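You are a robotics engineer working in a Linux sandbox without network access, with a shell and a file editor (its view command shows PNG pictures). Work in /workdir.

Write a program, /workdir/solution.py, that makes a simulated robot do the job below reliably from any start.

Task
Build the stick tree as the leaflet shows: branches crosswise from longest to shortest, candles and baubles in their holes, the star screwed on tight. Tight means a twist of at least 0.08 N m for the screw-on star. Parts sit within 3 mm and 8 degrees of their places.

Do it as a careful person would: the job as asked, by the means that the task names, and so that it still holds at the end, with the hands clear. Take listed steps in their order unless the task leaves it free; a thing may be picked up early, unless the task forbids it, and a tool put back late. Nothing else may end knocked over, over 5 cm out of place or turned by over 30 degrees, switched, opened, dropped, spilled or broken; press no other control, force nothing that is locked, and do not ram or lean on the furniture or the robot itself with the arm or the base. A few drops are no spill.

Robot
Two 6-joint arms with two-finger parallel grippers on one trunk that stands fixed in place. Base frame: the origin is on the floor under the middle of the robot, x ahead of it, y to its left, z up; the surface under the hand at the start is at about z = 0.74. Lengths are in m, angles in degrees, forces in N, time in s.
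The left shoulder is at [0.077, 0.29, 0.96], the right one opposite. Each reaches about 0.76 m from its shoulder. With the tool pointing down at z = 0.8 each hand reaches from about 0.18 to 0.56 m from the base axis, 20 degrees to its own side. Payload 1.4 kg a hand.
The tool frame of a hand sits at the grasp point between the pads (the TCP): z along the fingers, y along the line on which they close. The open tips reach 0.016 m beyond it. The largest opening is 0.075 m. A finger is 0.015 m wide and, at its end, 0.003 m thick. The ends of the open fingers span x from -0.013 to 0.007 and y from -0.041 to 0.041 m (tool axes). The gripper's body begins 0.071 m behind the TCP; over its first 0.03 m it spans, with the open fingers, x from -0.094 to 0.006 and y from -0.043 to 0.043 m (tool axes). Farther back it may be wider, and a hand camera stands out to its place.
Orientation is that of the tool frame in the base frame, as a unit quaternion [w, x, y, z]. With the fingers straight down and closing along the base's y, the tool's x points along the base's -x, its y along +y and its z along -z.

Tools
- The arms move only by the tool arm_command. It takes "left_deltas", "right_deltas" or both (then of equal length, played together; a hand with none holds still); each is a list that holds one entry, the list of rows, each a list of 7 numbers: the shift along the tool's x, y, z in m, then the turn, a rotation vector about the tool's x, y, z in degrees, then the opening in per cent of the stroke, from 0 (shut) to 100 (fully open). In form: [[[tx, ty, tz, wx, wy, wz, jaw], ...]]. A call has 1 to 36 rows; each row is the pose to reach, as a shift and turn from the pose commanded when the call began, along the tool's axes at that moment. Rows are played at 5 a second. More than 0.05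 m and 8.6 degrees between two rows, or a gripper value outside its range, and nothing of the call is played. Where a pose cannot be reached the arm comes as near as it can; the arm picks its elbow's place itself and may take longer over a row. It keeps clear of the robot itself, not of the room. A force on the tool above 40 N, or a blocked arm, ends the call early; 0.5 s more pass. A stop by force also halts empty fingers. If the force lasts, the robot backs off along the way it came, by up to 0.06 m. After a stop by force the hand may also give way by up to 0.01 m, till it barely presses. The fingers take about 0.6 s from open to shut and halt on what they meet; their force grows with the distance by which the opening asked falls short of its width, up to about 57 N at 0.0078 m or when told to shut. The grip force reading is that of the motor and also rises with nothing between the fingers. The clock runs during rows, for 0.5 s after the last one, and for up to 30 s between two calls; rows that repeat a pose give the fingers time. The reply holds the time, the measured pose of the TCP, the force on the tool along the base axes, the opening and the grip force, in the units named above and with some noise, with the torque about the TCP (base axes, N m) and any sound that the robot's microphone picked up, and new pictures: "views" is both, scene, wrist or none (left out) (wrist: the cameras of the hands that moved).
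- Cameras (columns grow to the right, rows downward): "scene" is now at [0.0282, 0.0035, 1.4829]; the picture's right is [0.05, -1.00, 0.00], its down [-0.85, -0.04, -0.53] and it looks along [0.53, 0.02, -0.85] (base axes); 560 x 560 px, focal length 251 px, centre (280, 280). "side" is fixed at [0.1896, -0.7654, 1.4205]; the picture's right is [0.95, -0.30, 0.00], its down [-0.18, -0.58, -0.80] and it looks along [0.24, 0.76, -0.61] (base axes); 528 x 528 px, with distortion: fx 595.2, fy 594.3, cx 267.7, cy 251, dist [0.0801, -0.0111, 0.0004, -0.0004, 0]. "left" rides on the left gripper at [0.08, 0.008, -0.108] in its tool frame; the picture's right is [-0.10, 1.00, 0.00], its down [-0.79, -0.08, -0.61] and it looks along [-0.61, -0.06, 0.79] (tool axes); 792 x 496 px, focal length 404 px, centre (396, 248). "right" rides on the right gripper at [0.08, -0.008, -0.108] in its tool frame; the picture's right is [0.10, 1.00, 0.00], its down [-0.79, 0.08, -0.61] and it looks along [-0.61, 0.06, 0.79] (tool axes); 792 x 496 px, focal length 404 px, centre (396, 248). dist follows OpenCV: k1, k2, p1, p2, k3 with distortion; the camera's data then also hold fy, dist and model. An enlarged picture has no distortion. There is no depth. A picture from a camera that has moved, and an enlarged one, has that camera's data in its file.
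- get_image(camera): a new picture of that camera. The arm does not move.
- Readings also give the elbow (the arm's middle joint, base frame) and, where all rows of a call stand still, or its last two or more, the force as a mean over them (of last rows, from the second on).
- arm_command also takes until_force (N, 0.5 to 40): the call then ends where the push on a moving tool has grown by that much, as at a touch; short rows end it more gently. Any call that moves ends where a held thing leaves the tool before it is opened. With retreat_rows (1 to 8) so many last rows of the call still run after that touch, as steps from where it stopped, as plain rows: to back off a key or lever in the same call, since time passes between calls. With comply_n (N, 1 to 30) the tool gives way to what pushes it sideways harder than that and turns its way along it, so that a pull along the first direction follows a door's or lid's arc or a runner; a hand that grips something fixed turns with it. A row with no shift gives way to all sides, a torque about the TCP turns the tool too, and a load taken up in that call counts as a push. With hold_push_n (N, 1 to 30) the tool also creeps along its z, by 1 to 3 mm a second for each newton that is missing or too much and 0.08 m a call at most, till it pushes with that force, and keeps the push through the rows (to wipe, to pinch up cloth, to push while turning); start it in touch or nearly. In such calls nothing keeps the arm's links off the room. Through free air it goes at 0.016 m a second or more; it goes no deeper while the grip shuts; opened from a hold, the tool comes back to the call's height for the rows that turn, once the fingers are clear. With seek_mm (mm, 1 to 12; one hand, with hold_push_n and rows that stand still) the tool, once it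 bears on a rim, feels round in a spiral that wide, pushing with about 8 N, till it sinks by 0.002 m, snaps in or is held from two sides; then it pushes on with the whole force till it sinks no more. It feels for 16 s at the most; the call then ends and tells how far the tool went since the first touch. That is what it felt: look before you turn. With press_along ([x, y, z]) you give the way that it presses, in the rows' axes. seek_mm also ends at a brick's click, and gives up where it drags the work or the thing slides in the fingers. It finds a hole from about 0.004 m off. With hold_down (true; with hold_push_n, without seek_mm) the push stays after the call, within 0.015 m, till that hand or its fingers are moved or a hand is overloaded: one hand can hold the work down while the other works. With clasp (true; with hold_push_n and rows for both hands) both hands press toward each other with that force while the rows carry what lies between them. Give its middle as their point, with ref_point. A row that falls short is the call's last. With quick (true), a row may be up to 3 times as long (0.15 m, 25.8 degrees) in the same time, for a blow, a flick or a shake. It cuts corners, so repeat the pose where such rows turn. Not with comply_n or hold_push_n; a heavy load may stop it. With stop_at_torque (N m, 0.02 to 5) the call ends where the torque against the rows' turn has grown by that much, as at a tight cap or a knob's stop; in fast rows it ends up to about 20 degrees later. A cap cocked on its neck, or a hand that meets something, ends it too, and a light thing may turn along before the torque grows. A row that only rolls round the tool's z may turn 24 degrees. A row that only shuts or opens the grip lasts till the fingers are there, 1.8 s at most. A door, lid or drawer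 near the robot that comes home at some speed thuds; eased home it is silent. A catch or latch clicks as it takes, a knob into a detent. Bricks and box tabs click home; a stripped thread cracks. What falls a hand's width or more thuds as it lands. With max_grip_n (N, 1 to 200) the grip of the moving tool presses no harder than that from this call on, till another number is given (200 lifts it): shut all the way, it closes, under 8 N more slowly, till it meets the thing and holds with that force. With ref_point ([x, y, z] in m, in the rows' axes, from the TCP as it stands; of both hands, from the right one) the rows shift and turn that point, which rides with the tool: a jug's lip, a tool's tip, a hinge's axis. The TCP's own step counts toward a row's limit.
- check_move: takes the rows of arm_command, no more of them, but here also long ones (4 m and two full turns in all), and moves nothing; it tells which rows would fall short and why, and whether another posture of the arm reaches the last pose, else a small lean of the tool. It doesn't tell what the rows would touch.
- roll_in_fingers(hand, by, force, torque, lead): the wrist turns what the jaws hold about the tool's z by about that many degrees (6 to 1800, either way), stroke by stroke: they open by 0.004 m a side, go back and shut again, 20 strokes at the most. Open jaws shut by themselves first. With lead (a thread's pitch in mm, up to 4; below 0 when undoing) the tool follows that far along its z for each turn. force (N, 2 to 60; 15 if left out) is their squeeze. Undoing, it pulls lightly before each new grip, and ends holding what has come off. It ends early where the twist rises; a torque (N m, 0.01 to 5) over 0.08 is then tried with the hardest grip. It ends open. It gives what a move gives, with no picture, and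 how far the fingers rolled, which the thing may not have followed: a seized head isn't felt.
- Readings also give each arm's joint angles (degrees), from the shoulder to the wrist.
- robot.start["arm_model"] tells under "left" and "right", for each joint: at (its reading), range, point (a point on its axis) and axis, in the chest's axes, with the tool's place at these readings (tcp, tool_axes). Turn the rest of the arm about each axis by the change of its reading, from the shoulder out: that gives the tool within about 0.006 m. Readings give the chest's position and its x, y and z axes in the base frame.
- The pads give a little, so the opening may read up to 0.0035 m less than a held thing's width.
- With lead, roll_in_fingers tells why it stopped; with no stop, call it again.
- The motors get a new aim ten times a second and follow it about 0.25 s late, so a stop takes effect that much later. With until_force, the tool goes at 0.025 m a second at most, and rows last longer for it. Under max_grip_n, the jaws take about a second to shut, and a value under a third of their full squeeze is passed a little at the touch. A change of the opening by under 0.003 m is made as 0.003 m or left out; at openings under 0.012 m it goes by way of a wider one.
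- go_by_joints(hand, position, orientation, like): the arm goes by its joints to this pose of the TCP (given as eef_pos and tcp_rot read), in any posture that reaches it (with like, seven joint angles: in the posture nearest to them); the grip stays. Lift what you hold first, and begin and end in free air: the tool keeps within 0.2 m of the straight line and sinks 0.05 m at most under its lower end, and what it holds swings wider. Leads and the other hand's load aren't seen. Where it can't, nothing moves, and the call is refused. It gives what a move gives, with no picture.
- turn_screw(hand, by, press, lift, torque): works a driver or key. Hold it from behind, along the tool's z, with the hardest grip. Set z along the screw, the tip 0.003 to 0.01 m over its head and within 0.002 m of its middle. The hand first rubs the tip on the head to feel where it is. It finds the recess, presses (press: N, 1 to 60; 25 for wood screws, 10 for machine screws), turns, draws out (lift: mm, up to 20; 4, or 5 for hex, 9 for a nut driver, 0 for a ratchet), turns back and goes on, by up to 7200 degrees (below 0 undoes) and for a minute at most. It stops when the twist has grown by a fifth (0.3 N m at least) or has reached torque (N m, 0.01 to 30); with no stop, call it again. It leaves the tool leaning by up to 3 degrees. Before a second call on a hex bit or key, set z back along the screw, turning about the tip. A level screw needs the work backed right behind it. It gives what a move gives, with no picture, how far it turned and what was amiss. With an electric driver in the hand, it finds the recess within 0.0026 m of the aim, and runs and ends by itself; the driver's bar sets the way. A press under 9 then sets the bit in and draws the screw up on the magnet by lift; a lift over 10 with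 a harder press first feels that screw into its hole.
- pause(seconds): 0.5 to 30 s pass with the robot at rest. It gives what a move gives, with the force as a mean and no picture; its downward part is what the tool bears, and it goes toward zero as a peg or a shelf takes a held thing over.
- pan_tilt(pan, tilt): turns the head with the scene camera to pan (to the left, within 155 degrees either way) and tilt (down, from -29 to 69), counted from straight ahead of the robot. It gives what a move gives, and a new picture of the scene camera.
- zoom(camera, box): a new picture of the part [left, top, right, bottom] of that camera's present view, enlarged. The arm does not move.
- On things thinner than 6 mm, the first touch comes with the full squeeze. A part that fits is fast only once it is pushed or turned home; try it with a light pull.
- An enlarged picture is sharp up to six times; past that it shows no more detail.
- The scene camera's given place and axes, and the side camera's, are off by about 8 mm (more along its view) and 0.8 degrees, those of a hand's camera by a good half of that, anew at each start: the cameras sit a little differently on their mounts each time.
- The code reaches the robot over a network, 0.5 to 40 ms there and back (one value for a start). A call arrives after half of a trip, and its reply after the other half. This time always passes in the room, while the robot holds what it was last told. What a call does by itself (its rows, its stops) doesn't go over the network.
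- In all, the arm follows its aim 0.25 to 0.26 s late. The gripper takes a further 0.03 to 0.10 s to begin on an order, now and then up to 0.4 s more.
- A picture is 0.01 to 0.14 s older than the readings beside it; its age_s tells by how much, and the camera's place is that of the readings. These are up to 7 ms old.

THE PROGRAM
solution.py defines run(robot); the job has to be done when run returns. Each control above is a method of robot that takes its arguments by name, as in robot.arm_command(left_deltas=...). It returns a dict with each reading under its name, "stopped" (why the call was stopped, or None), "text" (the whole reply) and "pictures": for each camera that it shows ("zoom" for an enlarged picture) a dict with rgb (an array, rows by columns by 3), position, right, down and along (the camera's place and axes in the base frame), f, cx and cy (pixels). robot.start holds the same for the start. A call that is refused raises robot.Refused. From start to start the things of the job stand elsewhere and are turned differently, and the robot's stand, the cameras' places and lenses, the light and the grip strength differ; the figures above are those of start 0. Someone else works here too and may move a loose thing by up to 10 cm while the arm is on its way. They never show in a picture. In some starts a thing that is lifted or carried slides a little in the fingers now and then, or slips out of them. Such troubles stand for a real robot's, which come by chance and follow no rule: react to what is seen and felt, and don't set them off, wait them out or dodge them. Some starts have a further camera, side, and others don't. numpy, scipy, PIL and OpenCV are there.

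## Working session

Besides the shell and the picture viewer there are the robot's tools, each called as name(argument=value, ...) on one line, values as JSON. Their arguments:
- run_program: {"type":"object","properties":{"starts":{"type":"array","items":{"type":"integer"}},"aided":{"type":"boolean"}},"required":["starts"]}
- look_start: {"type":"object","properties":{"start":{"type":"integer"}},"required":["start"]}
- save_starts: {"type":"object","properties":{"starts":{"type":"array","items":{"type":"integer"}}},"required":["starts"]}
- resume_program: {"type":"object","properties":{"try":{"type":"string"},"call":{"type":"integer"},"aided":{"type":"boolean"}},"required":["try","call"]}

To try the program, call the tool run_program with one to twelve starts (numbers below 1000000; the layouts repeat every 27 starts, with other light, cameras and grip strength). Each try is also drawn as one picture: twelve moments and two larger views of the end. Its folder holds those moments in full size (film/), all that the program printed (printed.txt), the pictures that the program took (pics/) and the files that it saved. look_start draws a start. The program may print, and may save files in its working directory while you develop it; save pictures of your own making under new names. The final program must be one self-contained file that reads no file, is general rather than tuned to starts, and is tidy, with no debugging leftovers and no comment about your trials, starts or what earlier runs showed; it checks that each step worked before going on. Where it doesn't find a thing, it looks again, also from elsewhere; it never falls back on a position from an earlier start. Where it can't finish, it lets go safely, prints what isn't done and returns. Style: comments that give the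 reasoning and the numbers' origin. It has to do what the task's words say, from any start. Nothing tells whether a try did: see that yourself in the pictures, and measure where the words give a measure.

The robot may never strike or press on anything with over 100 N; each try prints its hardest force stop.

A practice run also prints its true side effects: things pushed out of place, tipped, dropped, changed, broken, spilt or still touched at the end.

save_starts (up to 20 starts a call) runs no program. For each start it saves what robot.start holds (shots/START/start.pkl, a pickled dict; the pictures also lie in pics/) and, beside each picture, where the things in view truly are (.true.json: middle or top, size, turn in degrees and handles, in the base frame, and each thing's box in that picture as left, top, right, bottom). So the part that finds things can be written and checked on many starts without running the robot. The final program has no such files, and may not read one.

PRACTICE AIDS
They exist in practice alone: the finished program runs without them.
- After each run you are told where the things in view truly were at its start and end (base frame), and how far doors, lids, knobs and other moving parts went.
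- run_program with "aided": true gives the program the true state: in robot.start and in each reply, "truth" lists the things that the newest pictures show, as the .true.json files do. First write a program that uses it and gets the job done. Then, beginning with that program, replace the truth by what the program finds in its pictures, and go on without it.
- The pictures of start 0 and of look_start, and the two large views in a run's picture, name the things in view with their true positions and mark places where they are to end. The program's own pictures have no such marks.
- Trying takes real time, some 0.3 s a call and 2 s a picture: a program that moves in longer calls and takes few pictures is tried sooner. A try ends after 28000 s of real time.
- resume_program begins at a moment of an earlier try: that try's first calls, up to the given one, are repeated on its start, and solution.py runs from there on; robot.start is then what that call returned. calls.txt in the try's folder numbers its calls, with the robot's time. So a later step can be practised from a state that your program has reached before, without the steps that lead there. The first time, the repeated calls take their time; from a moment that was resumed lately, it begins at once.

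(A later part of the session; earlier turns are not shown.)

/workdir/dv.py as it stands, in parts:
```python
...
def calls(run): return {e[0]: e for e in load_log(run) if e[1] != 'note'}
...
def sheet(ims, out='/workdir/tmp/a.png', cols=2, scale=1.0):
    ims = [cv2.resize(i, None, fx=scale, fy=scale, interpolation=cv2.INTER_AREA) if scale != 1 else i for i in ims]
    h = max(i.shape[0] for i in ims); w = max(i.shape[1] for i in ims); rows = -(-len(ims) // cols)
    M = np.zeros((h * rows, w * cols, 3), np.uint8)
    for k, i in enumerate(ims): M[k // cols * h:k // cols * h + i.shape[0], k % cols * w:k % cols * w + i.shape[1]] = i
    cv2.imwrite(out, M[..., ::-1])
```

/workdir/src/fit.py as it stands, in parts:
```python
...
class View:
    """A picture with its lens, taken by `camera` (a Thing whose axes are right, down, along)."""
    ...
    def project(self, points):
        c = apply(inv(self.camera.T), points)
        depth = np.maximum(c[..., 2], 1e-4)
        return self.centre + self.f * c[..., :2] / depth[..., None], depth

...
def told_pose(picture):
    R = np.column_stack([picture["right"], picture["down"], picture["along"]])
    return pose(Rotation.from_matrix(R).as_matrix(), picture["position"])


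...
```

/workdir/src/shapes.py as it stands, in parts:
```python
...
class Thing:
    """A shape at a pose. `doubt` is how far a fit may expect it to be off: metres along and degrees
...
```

```bash
cd /workdir; cat > t8.py <<'EOF'
exec(open('dims.py').read().split("if __name__")[0])
C=calls('005'); T,BT=pickle.load(open('tmp/s0.pkl','rb')); cam=Thing(None,T)
v=View(C[23][3]['pictures']['scene'],cam)
def box(im,v,lo,hi,col,sc):
    c=np.array(list(itertools.product(*zip(lo,hi))))
    for i,j in itertools.combinations(range(8),2):
        if (c[i]!=c[j]).sum()==1:
            uv,d=v.project(np.linspace(c[i],c[j],30)); uv=uv[d>0.05]
            if len(uv)>1: cv2.polylines(im,[np.clip((uv+0.5)*sc,-5000,5000).astype(np.int32)],False,col,1)
ims=[]
d=pickle.load(open('shots/1/start.pkl','rb')); p=d['pictures']['side']; v2=View(p,Thing(None,told_pose(p)))
for vv in (v,v2):
    im=cv2.resize((255*(vv.rgb/255.)**0.7).astype(np.uint8),None,fx=1.3,fy=1.3)
    box(im,vv,(-0.12,-0.42,0.86),(0.15,0.42,0.895),(255,0,0),1.3)
    box(im,vv,(0.234,-0.9,0.74),(0.90,0.65,0.74001),(0,255,0),1.3)
    box(im,vv,(0.722,-0.016,0.74),(0.88,0.41,1.0),(0,0,255),1.3)
    ims.append(im)
sheet(ims)
EOF
python3 t8.py
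```

```text
(no output)
```

View /workdir/tmp/a.png

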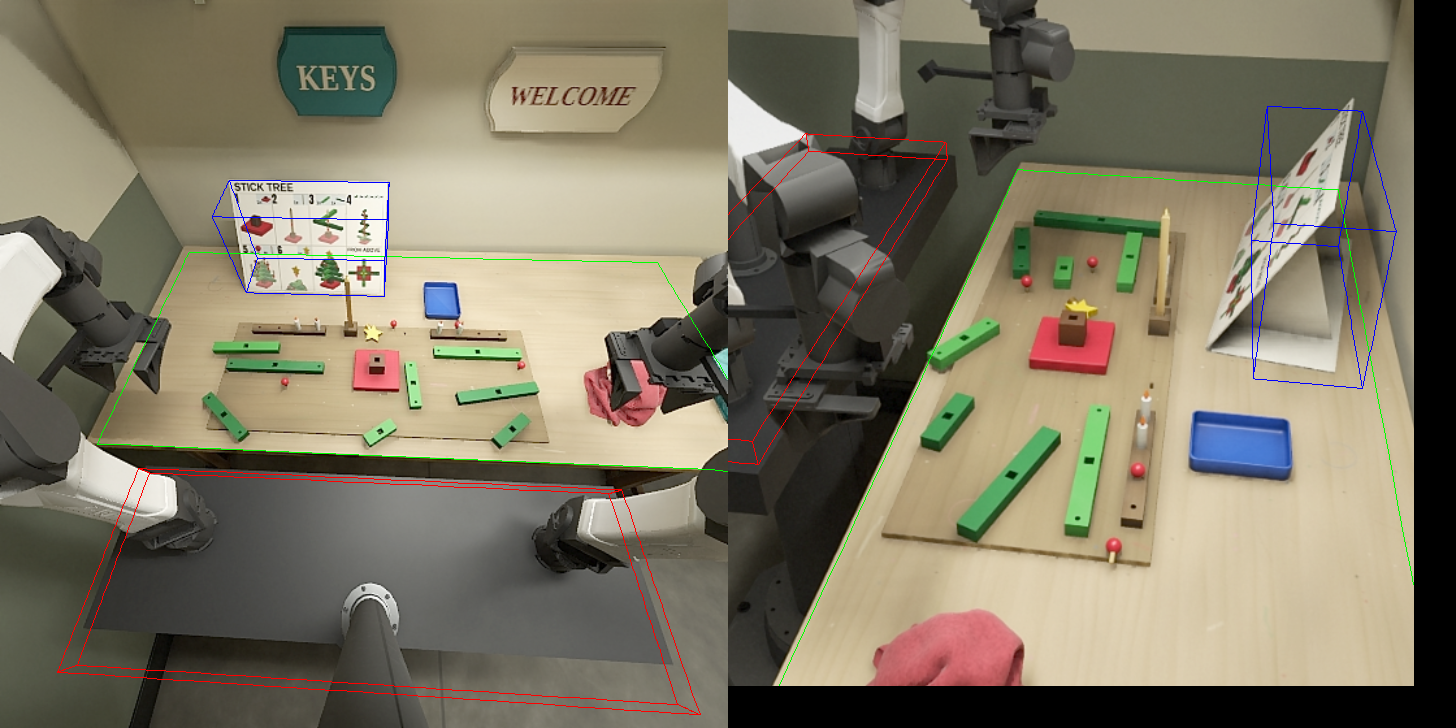

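```bash
cd /workdir && ls && wc -l src/*.py *.py
```

```text
__pycache__
build.py
dims.py
dv.py
kin0.py
lay.py
mont.py
pics
runs
shots
solution.py
src
start0
t1.py
t2.py
t3.py
t4.py
t5.py
t6.py
t7.py
t8.py
t_kin.py
tmp
   19 src/devlog.py
  211 src/fit.py
    9 src/head.py
  142 src/kin.py
  145 src/shapes.py
   22 src/x1.py
   38 src/x2.py
   27 src/x_base.py
    4 build.py
   82 dims.py
   38 dv.py
   26 kin0.py
   12 lay.py
   15 mont.py
  241 solution.py
   16 t1.py
   20 t2.py
   22 t3.py
   22 t4.py
   19 t5.py
   27 t6.py
   23 t7.py
   18 t8.py
   19 t_kin.py
 1217 total
```

```bash
cd /workdir && cat src/head.py src/kin.py src/shapes.py
```

```text
import itertools
import math

import cv2
import numpy as np
from scipy import ndimage, optimize
from scipy.spatial import ConvexHull
from scipy.spatial.transform import Rotation

# ---------------------------------------------------------------- poses

UP = np.array([0.0, 0.0, 1.0])
HANDS = ("left", "right")
SIDE = {"left": 1.0, "right": -1.0}
OTHER = {"left": "right", "right": "left"}


def unit(v):
    v = np.asarray(v, float)
    return v / np.linalg.norm(v)


def rot(vec):
    """Rotation matrix of a rotation vector in radians."""
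    return cv2.Rodrigues(np.asarray(vec, float).reshape(3, 1))[0]


def rotvec(R):
    return Rotation.from_matrix(R).as_rotvec()


def rot_z(deg):
    return rot([0, 0, np.radians(deg)])


def pose(R=None, p=(0, 0, 0)):
    T = np.eye(4)
    if R is not None:
        T[:3, :3] = R
    T[:3, 3] = p
    return T


def inv(T):
    return pose(T[:3, :3].T, -T[:3, :3].T @ T[:3, 3])


def apply(T, pts):
    return np.asarray(pts, float) @ T[:3, :3].T + T[:3, 3]


def shifted(T, d):
    return pose(T[:3, :3], T[:3, 3] + np.asarray(d, float))


def turned(T, vec, about):
    """T turned by a rotation vector (base axes, radians) about a point."""
    R = rot(vec)
    return pose(R @ T[:3, :3], about + R @ (T[:3, 3] - about))


def gap(A, B):
    """Distance (m) and angle (degrees) between two poses."""
    return (float(np.linalg.norm(A[:3, 3] - B[:3, 3])),
            float(np.degrees(np.linalg.norm(rotvec(A[:3, :3].T @ B[:3, :3])))))


def blend(A, B, s):
    return pose(A[:3, :3] @ rot(s * rotvec(A[:3, :3].T @ B[:3, :3])), A[:3, 3] + s * (B[:3, 3] - A[:3, 3]))


def wrap(deg, period=360.0):
    return (deg + period / 2) % period - period / 2


def heading(v):
    return float(np.degrees(np.arctan2(v[1], v[0])))


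def tool_axes(azimuth, pitch):
    """Fingers that close level and lean by `pitch` from straight down toward `azimuth`."""
    c, s = np.cos(np.radians(pitch)), np.sin(np.radians(pitch))
    return rot_z(azimuth) @ np.array([[-c, 0, s], [0, 1, 0], [-s, 0, -c]])


# ---------------------------------------------------------------- the arms' geometry
# Link sizes from robot.start["arm_model"]. Joint angles are in radians and, for both arms alike,
# zero with the upper arm upright, the forearm level and the fingers straight down.

SHOULDER_X, SHOULDER_Y, SHOULDER_Z, SHOULDER_OUT = 0.06, 0.30, 0.96, 0.02
UPPER_ARM, FOREARM, WRIST = 0.264, (0.245, 0.060), 0.074
TCP_ASIDE, TCP_AHEAD = 0.044, 0.1663
JOINT_LOW = np.radians([-148, -88, -88, -88, -88, -118])
JOINT_HIGH = np.radians([148, 118, 85, 88, 88, 118])
FOREARM_LENGTH = float(np.hypot(*FOREARM))
FOREARM_RISE = float(np.arctan2(FOREARM[1], FOREARM[0]))


def chain(hand, q):
    """The tool's pose, and a point on and the direction of each joint's axis."""
    points, axes = np.empty((6, 3)), np.empty((6, 3))
    p, R = np.array([SHOULDER_X, SIDE[hand] * SHOULDER_Y, SHOULDER_Z]), np.eye(3)
    links = (((0, 0, 0), (0, 0, 1)), ((SHOULDER_OUT, 0, 0), (0, 1, 0)), ((0, 0, UPPER_ARM), (0, -1, 0)),
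             ((FOREARM[0], 0, FOREARM[1]), (0, 1, 0)), ((0, 0, -WRIST), (1, 0, 0)), ((0, 0, 0), (0, 0, 1)))
    for i, (step, axis) in enumerate(links):
        p = p + R @ step
        points[i], axes[i] = p, R @ axis
        R = R @ rot(np.multiply(axis, q[i]))
    T = pose(R @ np.diag([-1.0, 1.0, -1.0]), p + R @ (-TCP_ASIDE, 0, -TCP_AHEAD))
    return T, points, axes


def forward(hand, q):
    return chain(hand, q)[0]


def inverse(hand, T):
    """Joint angles for a tool pose (elbow up), or None beyond the arm's length."""
    x, z = T[:3, 0], T[:3, 2]
    w = T[:3, 3] - TCP_ASIDE * x - TCP_AHEAD * z - (SHOULDER_X, SIDE[hand] * SHOULDER_Y, SHOULDER_Z)
    q1 = math.atan2(w[1], w[0])
    c, s = math.cos(q1), math.sin(q1)
    z_out, z_side = c * z[0] + s * z[1], -s * z[0] + c * z[1]
    q5 = math.asin(max(-1.0, min(1.0, z_side)))
    lean = math.atan2(-z_out, -z[2])
    r = math.hypot(w[0], w[1]) - SHOULDER_OUT + WRIST * math.sin(lean)
    h = w[2] + WRIST * math.cos(lean)
    d = math.hypot(r, h)
    if not 0.06 < d < UPPER_ARM + FOREARM_LENGTH:
        return None
    at_shoulder = math.acos((UPPER_ARM ** 2 + d * d - FOREARM_LENGTH ** 2) / (2 * UPPER_ARM * d))
    at_elbow = math.acos((UPPER_ARM ** 2 + FOREARM_LENGTH ** 2 - d * d) / (2 * UPPER_ARM * FOREARM_LENGTH))
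    q2 = math.atan2(r, h) - at_shoulder
    q3 = at_elbow - math.pi / 2 - FOREARM_RISE
    ahead = np.array([c * math.cos(lean), s * math.cos(lean), -math.sin(lean)])
    q6 = math.atan2(x @ np.cross(z, ahead), -(x @ ahead))
    return np.array([q1, q2, q3, lean - q2 + q3, q5, q6])


def room_in_joints(q):
    """Degrees left to the nearest joint limit, a straight elbow included; below 0 out of reach."""
    if q is None:
        return -90.0
    straight = math.pi / 2 - FOREARM_RISE - q[2]
    return math.degrees(min((q - JOINT_LOW).min(), (JOINT_HIGH - q).min(), straight))


def jacobian(hand, q):
    """Shift (rows 0-2) and turn (rows 3-5) of the tool in base axes for each joint."""
    T, points, axes = chain(hand, q)
    return np.vstack([np.cross(axes, T[:3, 3] - points).T, axes.T])
# ---------------------------------------------------------------- shapes, as the cameras see them


class Shape:
    """Edges to look for in a picture, and convex lumps that hide what lies behind them."""

    def __init__(self):
        self.rows, self.balls, self.lumps = [], [], []
        self._table = None

    def edge(self, a, b, n1, n2, paint, kind="sharp", radius=0.0, weight=1.0):
        """An outward edge between faces n1 and n2. A smooth one shows only as an outline; a rim has a
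        dark hole on the side of n2; a seam is where the face n1 runs into another thing."""
        self.rows.append((*a, *b, *n1, *n2, PAINTS.index(paint), KINDS.index(kind), radius, weight))

    def lump(self, points):
        self.lumps.append(ConvexHull(np.asarray(points, float)).equations.round(7))
        self.lumps[-1] = np.unique(self.lumps[-1], axis=0)
        return self

    def prism(self, outline, z0, z1, paint, taper=1.0, smooth=False, radius=0.0, low="sharp", high="sharp",
              low_weight=1.0, convex=True, frame=None):
        """An outline (anticlockwise) drawn up from z0 to z1 and scaled by `taper` on the way."""
        F = np.eye(4) if frame is None else frame
        outline = np.asarray(outline, float)
        lo = apply(F, np.column_stack([outline, np.full(len(outline), z0)]))
        hi = apply(F, np.column_stack([outline * taper, np.full(len(outline), z1)]))
        normals = np.cross(np.roll(lo, -1, 0) - lo, hi - lo)
        normals /= np.linalg.norm(normals, axis=1, keepdims=True)
        up = F[:3, 2]
        for i, n in enumerate(normals):
            j = (i + 1) % len(normals)
            if np.cross(n, normals[j]) @ up > 0:
                self.edge(lo[j], hi[j], n, normals[j], paint, "smooth" if smooth else "sharp", radius)
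            if high:
                self.edge(hi[i], hi[j], n, up, paint, high, radius)
            if low:
                self.edge(lo[i], lo[j], n, -up, paint, low, radius * (low == "sharp"), low_weight)
        if convex:
            step = max(1, len(lo) // 8)
            self.lump(np.vstack([lo[::step], hi[::step]]))
        return self

    def hole(self, outline, z, paint, up=1.0):
        points = np.column_stack([outline, np.full(len(outline), z)])
        for a, b in zip(points, np.roll(points, -1, 0)):
            self.edge(a, b, UP * up, unit(np.cross(UP, b - a)), paint, "rim")
        return self

    def ball(self, centre, r, paint):
        self.balls.append((np.asarray(centre, float), r, PAINTS.index(paint)))
        corners = [p for p in itertools.product((-1, 0, 1), repeat=3) if any(p)]
        return self.lump([centre + r * unit(p) for p in corners])

    def outline_points(self, eye, spacing):
        """Points on the edges that face a camera at `eye`, `spacing` (an angle) apart: their places,
        directions, the way into the painted face, their paint, kind and weight."""
        out = []
        if self.rows:
            if self._table is None:
                self._table = np.array(self.rows)
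            t = self._table
            a, b, n1, n2, kind = t[:, 0:3], t[:, 3:6], t[:, 6:9], t[:, 9:12], t[:, 13]
            sight = eye - (a + b) / 2
            far = np.linalg.norm(sight, axis=1)
            sight = sight / far[:, None]
            f1, f2 = (n1 * sight).sum(1), (n2 * sight).sum(1)
            border = (f1 > 0) != (f2 > 0)
            shown = np.select([kind == SMOOTH, kind == RIM, kind == SEAM],
                              [border, f1 > 0.05, f1 > 0.05], border | (np.minimum(f1, f2) > 0.04))
            along = b - a
            length = np.linalg.norm(along, axis=1)
            along = along / length[:, None]
            across = np.cross(along, sight)
            seen = np.linalg.norm(across, axis=1)
            across = across / np.maximum(seen, 1e-9)[:, None]
            first = (f1 > 0) | (kind == RIM)
            front, back = np.where(first[:, None], n1, n2), np.where(first[:, None], n2, n1)
            into = -(back - front * (front * back).sum(1, keepdims=True))
            across *= np.where((across * into).sum(1) < 0, -1.0, 1.0)[:, None]
            # A rounded edge lies inside the sharp corner that its faces would make.
            middle = (n1 + n2) / np.maximum(1 + (n1 * n2).sum(1), 0.2)[:, None]
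            bulge = np.where(border[:, None], -across, middle / np.linalg.norm(middle, axis=1, keepdims=True))
            inset = t[:, 14:15] * (bulge - middle)
            count = np.where(shown, length * seen / far / spacing, 0)
            total = np.concatenate([[0], np.cumsum(np.minimum(count, 40))])
            at = np.arange(0.5, total[-1])
            e = np.searchsorted(total, at) - 1
            s = 0.04 + 0.92 * (at - total[e]) / (total[e + 1] - total[e])
            kinds = np.where((kind == SHARP) & ~border, CREASE, kind)
            weight = t[:, 15] * np.where((kinds == CREASE) & (t[:, 14] > 0.001), 0.3, 1.0)
            out.append(np.column_stack([(a + inset)[e] + (s * length[e])[:, None] * along[e], along[e], across[e],
                                        t[e, 12], kinds[e], weight[e]]))
        for centre, r, paint in self.balls:
            far = np.linalg.norm(eye - centre)
            w = (eye - centre) / far
            u = unit(np.cross(w, np.eye(3)[np.argmin(abs(w))]))
            n = int(np.clip(2 * np.pi * r / far / spacing, 12, 60))
            angle = np.arange(n)[:, None] * 2 * np.pi / n
            spoke = np.cos(angle) * u + np.sin(angle) * np.cross(w, u)
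            points = centre + w * r * r / far + spoke * r * math.sqrt(max(0.0, 1 - (r / far) ** 2))
            out.append(np.column_stack([points, np.cross(w, spoke), -spoke, np.tile([paint, SMOOTH, 1.0], (n, 1))]))
        return np.vstack(out) if out else np.zeros((0, 12))

    def hides(self, eye, points, margin):
        """Which sight lines from `eye` to the points pass through a lump grown by `margin`."""
        hidden = np.zeros(len(points), bool)
        for planes in self.lumps:
            at_eye = planes[:, :3] @ eye + planes[:, 3] - margin
            rate = (points - eye) @ planes[:, :3].T
            cut = -at_eye / np.where(abs(rate) < 1e-12, 1e-12, rate)
            enter = np.where(rate < 0, cut, 0).max(1)
            leave = np.where(rate >= 0, cut, 1).min(1)
            hidden |= np.maximum(enter, 0) < np.minimum(leave, 1)
        return hidden


KINDS = ("sharp", "smooth", "rim", "seam", "crease")
SHARP, SMOOTH, RIM, SEAM, CREASE = range(5)
PAINTS = ("green", "red", "brown", "wood", "white", "yellow", "brass", "flame", "black", "any")


def oblong(x, y=None, at=(0, 0)):
    y = x if y is None else y
    return np.array([(x, -y), (x, y), (-x, y), (-x, -y)]) / 2 + at


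def circle(diameter, at=(0, 0), n=32):
    angle = np.arange(n) * 2 * np.pi / n
    return np.column_stack([np.cos(angle), np.sin(angle)]) * diameter / 2 * 1.002 + at


class Thing:
    """A shape at a pose. `doubt` is how far a fit may expect it to be off: metres along and degrees
    about the base axes; None holds it fast."""

    def __init__(self, shape, T, doubt=None, name=""):
        self.shape, self.T, self.doubt, self.name = shape, T, doubt, name

    @property
    def p(self):
        return self.T[:3, 3]

    def copy(self, doubt=None):
        return Thing(self.shape, self.T.copy(), doubt, self.name)
```

```bash
cd /workdir && cat src/fit.py src/devlog.py src/x_base.py src/x2.py dv.py
```

```text
# ---------------------------------------------------------------- fitting shapes to pictures


def paint_match(rgb, paint):
    """How well colours (0-255) suit a paint, from 0 to 1. The limits are wide, as the colour cast differs."""
    r, g, b = (rgb[..., i].astype(np.float32) + 4 for i in range(3))

    def above(x, low, high):
        return np.clip((x - low) / (high - low), 0, 1)

    if paint == "green":
        return above(g / np.maximum(r, b), 1.15, 1.35)
    if paint == "red":
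        return above(r / g, 1.5, 1.9) * above(b / g, 0.6, 0.8)
    if paint == "brown":
        return above(r / g, 1.02, 1.15) * above(-r / g, -4.0, -3.0)
    if paint == "wood":
        return above(r / b, 1.15, 1.4) * above(r / g, 0.9, 1.0) * above(-r / g, -2.2, -1.8)
    if paint == "white":
        return above(np.minimum(np.minimum(r, g), b) / np.maximum(r, g), 0.4, 0.6) * above(g, 25, 50)
    if paint in ("yellow", "brass"):
        return np.maximum(above(g / b, 1.3, 1.7), above(g, 200, 240)) * above(r / g, 0.8, 0.9) * above(-r / g, -2.2, -1.8)
    if paint == "flame":
        return above(r / g, 1.2, 1.5) * above(g / b, 1.1, 1.5)
    if paint == "black":
        return above(-np.maximum(r, g), -170, -110)
    return np.ones_like(r)


class View:
    """A picture with its lens, taken by `camera` (a Thing whose axes are right, down, along)."""

    def __init__(self, picture, camera):
        self.rgb, self.camera = picture["rgb"], camera
        self.f, self.centre = picture["f"], np.array([picture["cx"], picture["cy"]]) - 0.5
        self.size = np.array(self.rgb.shape[1::-1])
        self.soft = cv2.GaussianBlur(self.rgb.astype(np.float32), (0, 0), 0.7)

    def project(self, points):
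        c = apply(inv(self.camera.T), points)
        depth = np.maximum(c[..., 2], 1e-4)
        return self.centre + self.f * c[..., :2] / depth[..., None], depth

    def ray(self, uv):
        xy = (np.asarray(uv, float) - self.centre) / self.f
        return np.concatenate([xy, np.ones_like(xy[..., :1])], -1) @ self.camera.T[:3, :3].T

    def on_level(self, uv, z):
        ray = self.ray(uv)
        return self.camera.p + ray * ((z - self.camera.p[2]) / ray[..., 2:])

    def inside(self, uv, margin=3):
        return ((uv >= margin) & (uv < self.size - 1 - margin)).all(-1)

    def colours(self, uv):
        flat = uv.reshape(len(uv), -1, 2).astype(np.float32)
        got = cv2.remap(self.soft, flat, None, cv2.INTER_LINEAR, borderMode=cv2.BORDER_REPLICATE)
        return got.reshape(*uv.shape[:-1], 3)


def told_pose(picture):
    R = np.column_stack([picture["right"], picture["down"], picture["along"]])
    return pose(Rotation.from_matrix(R).as_matrix(), picture["position"])


def hidden(eye, points, things, margin):
    """Which points lie behind one of the things. The last millimetre of each sight line is let off."""
    sight = eye - points
    points = points + 0.001 * sight / np.linalg.norm(sight, axis=1, keepdims=True)
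    mask = np.zeros(len(points), bool)
    for thing in things:
        back = inv(thing.T)
        mask |= thing.shape.hides(apply(back, eye), apply(back, points), getattr(thing, "margin", margin))
    return mask


class Trace:
    """The edge points of one thing in one view, with the colour steps found across them."""

    def __init__(self, view, thing, others, reach, spacing):
        self.view, self.thing = view, thing
        eye = view.camera.p
        t = thing.shape.outline_points(apply(inv(thing.T), eye), spacing / view.f)
        points = apply(thing.T, t[:, :3])
        uv, depth = view.project(points)
        keep = view.inside(uv) & (depth > 0.03)
        self.expected = int(keep.sum())
        keep[keep] = ~hidden(eye, points[keep], [thing], -0.0003)
        keep[keep] = ~hidden(eye, points[keep], [o for o in others if o is not thing], -0.0002)
        t, points, uv = t[keep], points[keep], uv[keep]
        self.local, self.weight, self.uv, self.n = t[:, :3], t[:, 11], uv, len(t)
        self.steps = np.arange(-reach, reach + 1)
        if not self.n:
            return
        R = thing.T[:3, :3]
        tangent = view.project(points + 1e-4 * t[:, 3:6] @ R.T)[0] - uv
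        tangent /= np.linalg.norm(tangent, axis=1, keepdims=True) + 1e-12
        normal = tangent[:, ::-1] * (1, -1)
        inward = view.project(points + 1e-4 * t[:, 6:9] @ R.T)[0] - uv
        self.normal = normal * np.where((normal * inward).sum(1) < 0, -1, 1)[:, None]
        across = np.arange(-reach - 3, reach + 4)[None, :, None, None] * self.normal[:, None, None]
        along = np.array([-1.5, 0, 1.5])[None, None, :, None] * tangent[:, None, None]
        rgb = view.colours(uv[:, None, None] + across + along).mean(2)
        # The root evens out steps in bright and in dark places.
        tone = np.sqrt(rgb + 6)
        step = tone[:, 4:-2] - tone[:, 2:-4]
        self.slope = np.linalg.norm(rgb[:, 4:-2] - rgb[:, 2:-4], axis=2)
        strength = np.linalg.norm(step, axis=2) + np.linalg.norm(step - step.mean(2, keepdims=True), axis=2)
        match = np.ones_like(strength)
        for paint in np.unique(t[:, 9]).astype(int):
            rows = t[:, 9] == paint
            match[rows] = paint_match(rgb[rows, 6:], PAINTS[paint])
        rim = t[:, 10] == RIM
        match[rim] *= step[rim].sum(2) > 0
        self.strength = np.clip(strength - 0.15, 0, None) * match
        self.score = self.strength / (self.strength + 1.0)

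    def best_shift(self, spread):
        """The shift in the picture at which most points lie on a step, and their mean score there."""
        reach = self.steps[-1]
        stride = max(1, reach // 20)
        grid = np.arange(-(reach // stride), reach // stride + 1) * stride
        shifts = np.stack(np.meshgrid(grid, grid), -1).reshape(-1, 2)
        shifts = shifts[np.linalg.norm(shifts, axis=1) <= reach]
        score = ndimage.gaussian_filter1d(ndimage.maximum_filter1d(self.score, 2 * (spread // 2) + stride, axis=1),
                                          max(0.5, spread / 2), axis=1)
        index = np.rint(self.normal @ shifts.T).astype(int) + reach
        votes = self.weight @ np.take_along_axis(score, index, 1) / self.weight.sum()
        best = np.argmax(votes * (1 - 0.15 * (shifts ** 2).sum(1) / reach ** 2))
        return shifts[best], votes[best]

    def pick(self, width, shift=(0, 0)):
        """Take for each point the best step near where it is expected, to a fraction of a pixel."""
        off = self.steps - (self.normal @ shift)[:, None]
        peak = np.zeros_like(self.score, bool)
        peak[:, 1:-1] = (self.slope[:, 1:-1] >= self.slope[:, :-2]) & (self.slope[:, 1:-1] > self.slope[:, 2:])
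        merit = self.score * peak * np.exp(-0.5 * (off / width) ** 2) * (abs(off) < 2.5 * width)
        k = np.clip(merit.argmax(1), 1, len(self.steps) - 2)
        i = np.arange(self.n)
        a, b, c = self.slope[i, k - 1], self.slope[i, k], self.slope[i, k + 1]
        fraction = np.clip(0.5 * (c - a) / np.maximum(2 * b - a - c, 1e-6), -0.5, 0.5)
        self.found = (self.uv * self.normal).sum(1) + self.steps[k] + fraction
        self.trust = self.weight * np.clip(2 * self.score[i, k], 0, 1) * (merit[i, k] > 0.01)

    def misfit(self):
        """Pixels by which each point misses its step, and their change with a move of the point (base axes)."""
        view = self.view
        points = apply(self.thing.T, self.local)
        uv, depth = view.project(points)
        slant = ((uv - view.centre) * self.normal).sum(1)
        rate = np.column_stack([self.normal * view.f, -slant]) / depth[:, None] @ view.camera.T[:3, :3].T
        return (uv * self.normal).sum(1) - self.found, rate, points

    def agreement(self, within=1.5):
        """The share of the points that lie on a clear step."""
        if not self.n:
            return 0.0
        return float((self.trust * (abs(self.misfit()[0]) < within)).sum() / self.weight.sum())


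def fit(pairs, others=(), search=0.0, rounds=(4, 2, 1.2), spacing=7):
    """Move the things and cameras that have a doubt until the edges lie on the pictures' colour steps.

    `pairs` are (view, thing); `search` (m) is how far each may be off in its picture at first.
    Each thing and camera that moved gets its remaining `error` (m, radians). Returns the traces."""
    things = list({id(t): t for _, t in pairs}.values())
    blockers = things + [o for o in others if not any(o is t for t in things)]
    free = list({id(x): x for v, t in pairs for x in (v.camera, t) if x.doubt is not None}.values())
    slot = {id(x): slice(6 * i, 6 * i + 6) for i, x in enumerate(free)}
    prior = [x.T.copy() for x in free]
    stiffness = [np.diag(1 / np.concatenate([np.broadcast_to(x.doubt[0], 3), np.radians(np.broadcast_to(x.doubt[1], 3))]) ** 2)
                 for x in free]
    traces, H = [], np.eye(6 * len(free))
    for turn, width in enumerate(rounds):
        traces = []
        for view, thing in pairs:
            reach = int(2.5 * width) + 2
            wide = turn == 0 and search > 0
            if wide:
                reach += int(min(150, search * view.f / max(0.05, np.linalg.norm(thing.p - view.camera.p))))
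            trace = Trace(view, thing, blockers, reach, spacing)
            if trace.n:
                trace.pick(width, trace.best_shift(int(width))[0] if wide else (0, 0))
            traces.append(trace)
        for inner in range(6 if free else 0):
            H, g = np.zeros((6 * len(free),) * 2), np.zeros(6 * len(free))
            for x, T0, K in zip(free, prior, stiffness):
                s = slot[id(x)]
                H[s, s] += K
                g[s] += K @ np.concatenate([x.p - T0[:3, 3], rotvec(x.T[:3, :3] @ T0[:3, :3].T)])
            for trace in traces:
                if not trace.n:
                    continue
                miss, rate, points = trace.misfit()
                scale = max(0.5 * width, 0.6) if inner > 1 else max(width, np.median(abs(miss)))
                # Neighbouring points share their errors, so each counts as good to 1 px only.
                w = trace.trust / (1 + (miss / scale) ** 2)
                J = np.zeros((trace.n, len(g)))
                for x, sign in ((trace.thing, 1), (trace.view.camera, -1)):
                    if id(x) in slot:
                        J[:, slot[id(x)]] = sign * np.hstack([rate, np.cross(points - x.p, rate)])
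                H += J.T @ (J * w[:, None])
                g += J.T @ (w * miss)
            move = -np.linalg.solve(H, g)
            for x in free:
                d = move[slot[id(x)]]
                x.T = pose(rot(d[3:]) @ x.T[:3, :3], x.p + d[:3])
    covariance = np.linalg.inv(H)
    for x in free:
        x.covariance = covariance[slot[id(x)], slot[id(x)]]
    return traces
import pickle as _pk
class _Log:
    """Development only: keeps every call and reply."""
    def __init__(s, robot):
        s._r = robot; s.start = robot.start; s.Refused = robot.Refused; s.n = 0
        s.f = open('log.pkl', 'wb'); s._w('start', {}, robot.start)
    def _w(s, name, kw, r):
        r = dict(r); P = {}
        for c, p in (r.get('pictures') or {}).items():
            p = dict(p); p['jpg'] = cv2.imencode('.png', p.pop('rgb'), [cv2.IMWRITE_PNG_COMPRESSION, 1])[1].tobytes(); P[c] = p
        r['pictures'] = P
        _pk.dump((s.n, name, kw, r), s.f); s.f.flush()
    def note(s, tag, **kw):
        _pk.dump((s.n, 'note', dict(kw, tag=tag), {}), s.f); s.f.flush()
    def __getattr__(s, name):
        fn = getattr(s._r, name)
        def call(**kw):
            r = fn(**kw); s.n += 1; s._w(name, kw, r); return r
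        return call
np.set_printoptions(precision=4, suppress=True, linewidth=170)
def read_pose(r, h):
    w, x, y, z = r[h + '_tcp_rot']
    return pose(Rotation.from_quat([x, y, z, w]).as_matrix(), r[h + '_eef_pos'])
def row(A, B, jaw):
    D = inv(A) @ B
    return [*map(float, D[:3, 3]), *map(float, np.degrees(rotvec(D[:3, :3]))), float(jaw)]
class X:
    def __init__(s, robot):
        s.r = _Log(robot); s.last = robot.start
        s.cmd = {h: read_pose(robot.start, h) for h in HANDS}; s.jaw = {h: 100 for h in HANDS}
    def play(s, h, poses, **kw):
        r = s.r.arm_command(**{h + '_deltas': [[row(s.cmd[h], P, s.jaw[h]) for P in poses]]}, **kw)
        s.cmd[h] = poses[-1]; s.last = r
        if r['stopped']: print('STOP', r['stopped'])
        s.r.note('cmd', hand=h, T=poses[-1])
        return r
    def line(s, h, T, hold=0, step=0.03, **kw):
        d, a = gap(s.cmd[h], T); n = max(1, int(np.ceil(max(d / step, a / 6))))
        return s.play(h, [blend(s.cmd[h], T, (i + 1) / n) for i in range(n)] + [T] * hold, **kw)
    def joints(s, h, T):
        x, y, z, w = Rotation.from_matrix(T[:3, :3]).as_quat()
        r = s.r.go_by_joints(hand=h, position=[float(v) for v in T[:3, 3]], orientation=[float(w), float(x), float(y), float(z)])
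        s.cmd[h] = T; s.last = r; s.r.note('cmd', hand=h, T=T); return r
    def show(s, h, tag=''):
        T = read_pose(s.last, h); C = s.cmd[h]
        print(tag, 't %.1f' % s.last['time_s'], 'dp', np.round((T[:3, 3] - C[:3, 3]) * 1000, 1), 'dq', np.round(np.degrees(inverse(h, T) - inverse(h, C)), 2), 'F', s.last[h + '_ft_force'], 'M', s.last[h + '_wrist_torque'])
def look_at(x, h, eye_target, az, pitch, dist):
    R = tool_axes(az, pitch)
    cam = np.array([0.08, 0.008 * SIDE[h], -0.108]); al = unit([-0.61, -0.06 * SIDE[h], 0.79])
    p = np.array(eye_target) - R @ (cam + al * dist)
    T = pose(R, p); print('room', room_in_joints(inverse(h, T)), p)
    return T
def zoom_at(x, cam, P, size):
    pic = x.last['pictures'][cam]
    d = np.array(P) - pic['position']; z = d @ pic['along']
    u = pic['cx'] + pic['f'] * (d @ pic['right']) / z; v = pic['cy'] + pic['f'] * (d @ pic['down']) / z
    H, W = pic['rgb'].shape[:2]; a = size * W / H
    u = np.clip(u, a / 2, W - a / 2); v = np.clip(v, size / 2, H - size / 2)
    x.r.zoom(camera=cam, box=[int(u - a / 2), int(v - size / 2), int(u + a / 2), int(v + size / 2)])
def run(robot):
    x = X(robot)
    foot = np.array([0.449, 0.0, 0.749])
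    x.line('right', pose(tool_axes(0, 0), [0.26, -0.42, 1.0]))
    h = 'left'
    star = [0.565, 0.01, 0.755]
    for tgt, az, pitch, dist, zs in ((foot + [0, 0, 0.03], -20, 0, 0.25, [(foot + [0, 0, 0.04], 150), (star, 120)]),
                                 (foot + [0, 0, 0.03], -70, 10, 0.25, [(foot + [0, 0, 0.04], 150), (star, 120)]),
                                 ([0.574, 0.075, 0.93], -30, 45, 0.22, [([0.574, 0.075, 0.955], 100)]),
                                 ([0.574, 0.165, 0.79], -10, 30, 0.2, [([0.572, 0.165, 0.79], 180)]),
                                 ([0.4, 0.227, 0.77], -10, 20, 0.19, [([0.4, 0.227, 0.765], 110)]),
                                 ([0.45, 0.30, 0.77], 0, -10, 0.22, [([0.449, 0.375, 0.769], 110), ([0.449, 0.262, 0.769], 110)]),
                                 ):
        T = look_at(x, h, tgt, az, pitch, dist)
        x.line(h, shifted(x.cmd[h], [-0.03, 0, 0.03]))
        x.line(h, T, hold=2, views='both'); x.show(h)
        for P, size in zs: zoom_at(x, h, P, size)
    x.line(h, pose(tool_axes(0, 0), [0.26, 0.42, 1.0]), hold=2, views='both')
    for P in ([0.449, 0.262, 0.76], [0.509, -0.262, 0.76], [0.31, 0.357, 0.76], [0.41, -0.09, 0.76], [0.3, -0.312, 0.76],[0.282,-0.012,0.76],[0.574,0.075,0.85],[0.572,0.22,0.77],[0.572,-0.22,0.77]):
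        zoom_at(x, 'scene', P, 94)
    # the left hand's fingers, seen by the right hand
    x.line('left', pose(tool_axes(0, 20), [0.33, 0.08, 0.92]))
    x.line('right', look_at(x, 'right', [0.33, 0.08, 0.98], 90, 45, 0.32), hold=2, views='both')
    x.jaw['left'] = 0; x.play('left', [x.cmd['left']] * 4, views='both')
    x.line('left', pose(tool_axes(-90, 20), [0.33, 0.1, 0.92]), hold=2, views='both'); x.r.get_image(camera='right')
"""dev helpers"""
import pickle, glob, json, os, sys
def load_src(*names, g=None):
    for n in names: exec(compile(open('/workdir/src/%s.py' % n).read(), n + '.py', 'exec'), g)
import numpy as np, cv2
np.set_printoptions(precision=4, suppress=True, linewidth=170)
class Pic(dict):
    def __missing__(s, k):
        if k == 'rgb':
            return cv2.imdecode(np.frombuffer(s['jpg'], np.uint8), 1)
        raise KeyError(k)
def load_log(run):
    d = run if os.path.isdir(run) else sorted(glob.glob('/workdir/runs/%s*' % run))[0]
    out = []
    with open(d + '/log.pkl', 'rb') as f:
        while True:
            try: e = pickle.load(f)
            except Exception: break
            if e[3].get('pictures'): e[3]['pictures'] = {c: Pic(p) for c, p in e[3]['pictures'].items()}
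            out.append(e)
    return out
def calls(run): return {e[0]: e for e in load_log(run) if e[1] != 'note'}
def draw(view, traces=(), scale=1, label=None):
    im = cv2.resize(view.rgb, None, fx=scale, fy=scale, interpolation=cv2.INTER_CUBIC).copy()
    for t in traces:
        if t.view is not view or not t.n: continue
        miss = t.misfit()[0]; uv = view.project(t.local @ t.thing.T[:3, :3].T + t.thing.T[:3, 3])[0]
        for p, m, w in zip(uv, miss, t.trust):
            c = (0, 255, 255) if (w > 0.2 and abs(m) < 1.5) else (255, 0, 255)
            cv2.circle(im, tuple(int(v) for v in np.rint(((p + 0.5) * scale - 0.5) * 16)), 18, c, -1, cv2.LINE_AA, 4)
    if label: cv2.putText(im, str(label), (4, 16), 0, 0.55, (255, 255, 0), 2)
    return im
def sheet(ims, out='/workdir/tmp/a.png', cols=2, scale=1.0):
    ims = [cv2.resize(i, None, fx=scale, fy=scale, interpolation=cv2.INTER_AREA) if scale != 1 else i for i in ims]
    h = max(i.shape[0] for i in ims); w = max(i.shape[1] for i in ims); rows = -(-len(ims) // cols)
    M = np.zeros((h * rows, w * cols, 3), np.uint8)
    for k, i in enumerate(ims): M[k // cols * h:k // cols * h + i.shape[0], k % cols * w:k % cols * w + i.shape[1]] = i
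    cv2.imwrite(out, M[..., ::-1])
```

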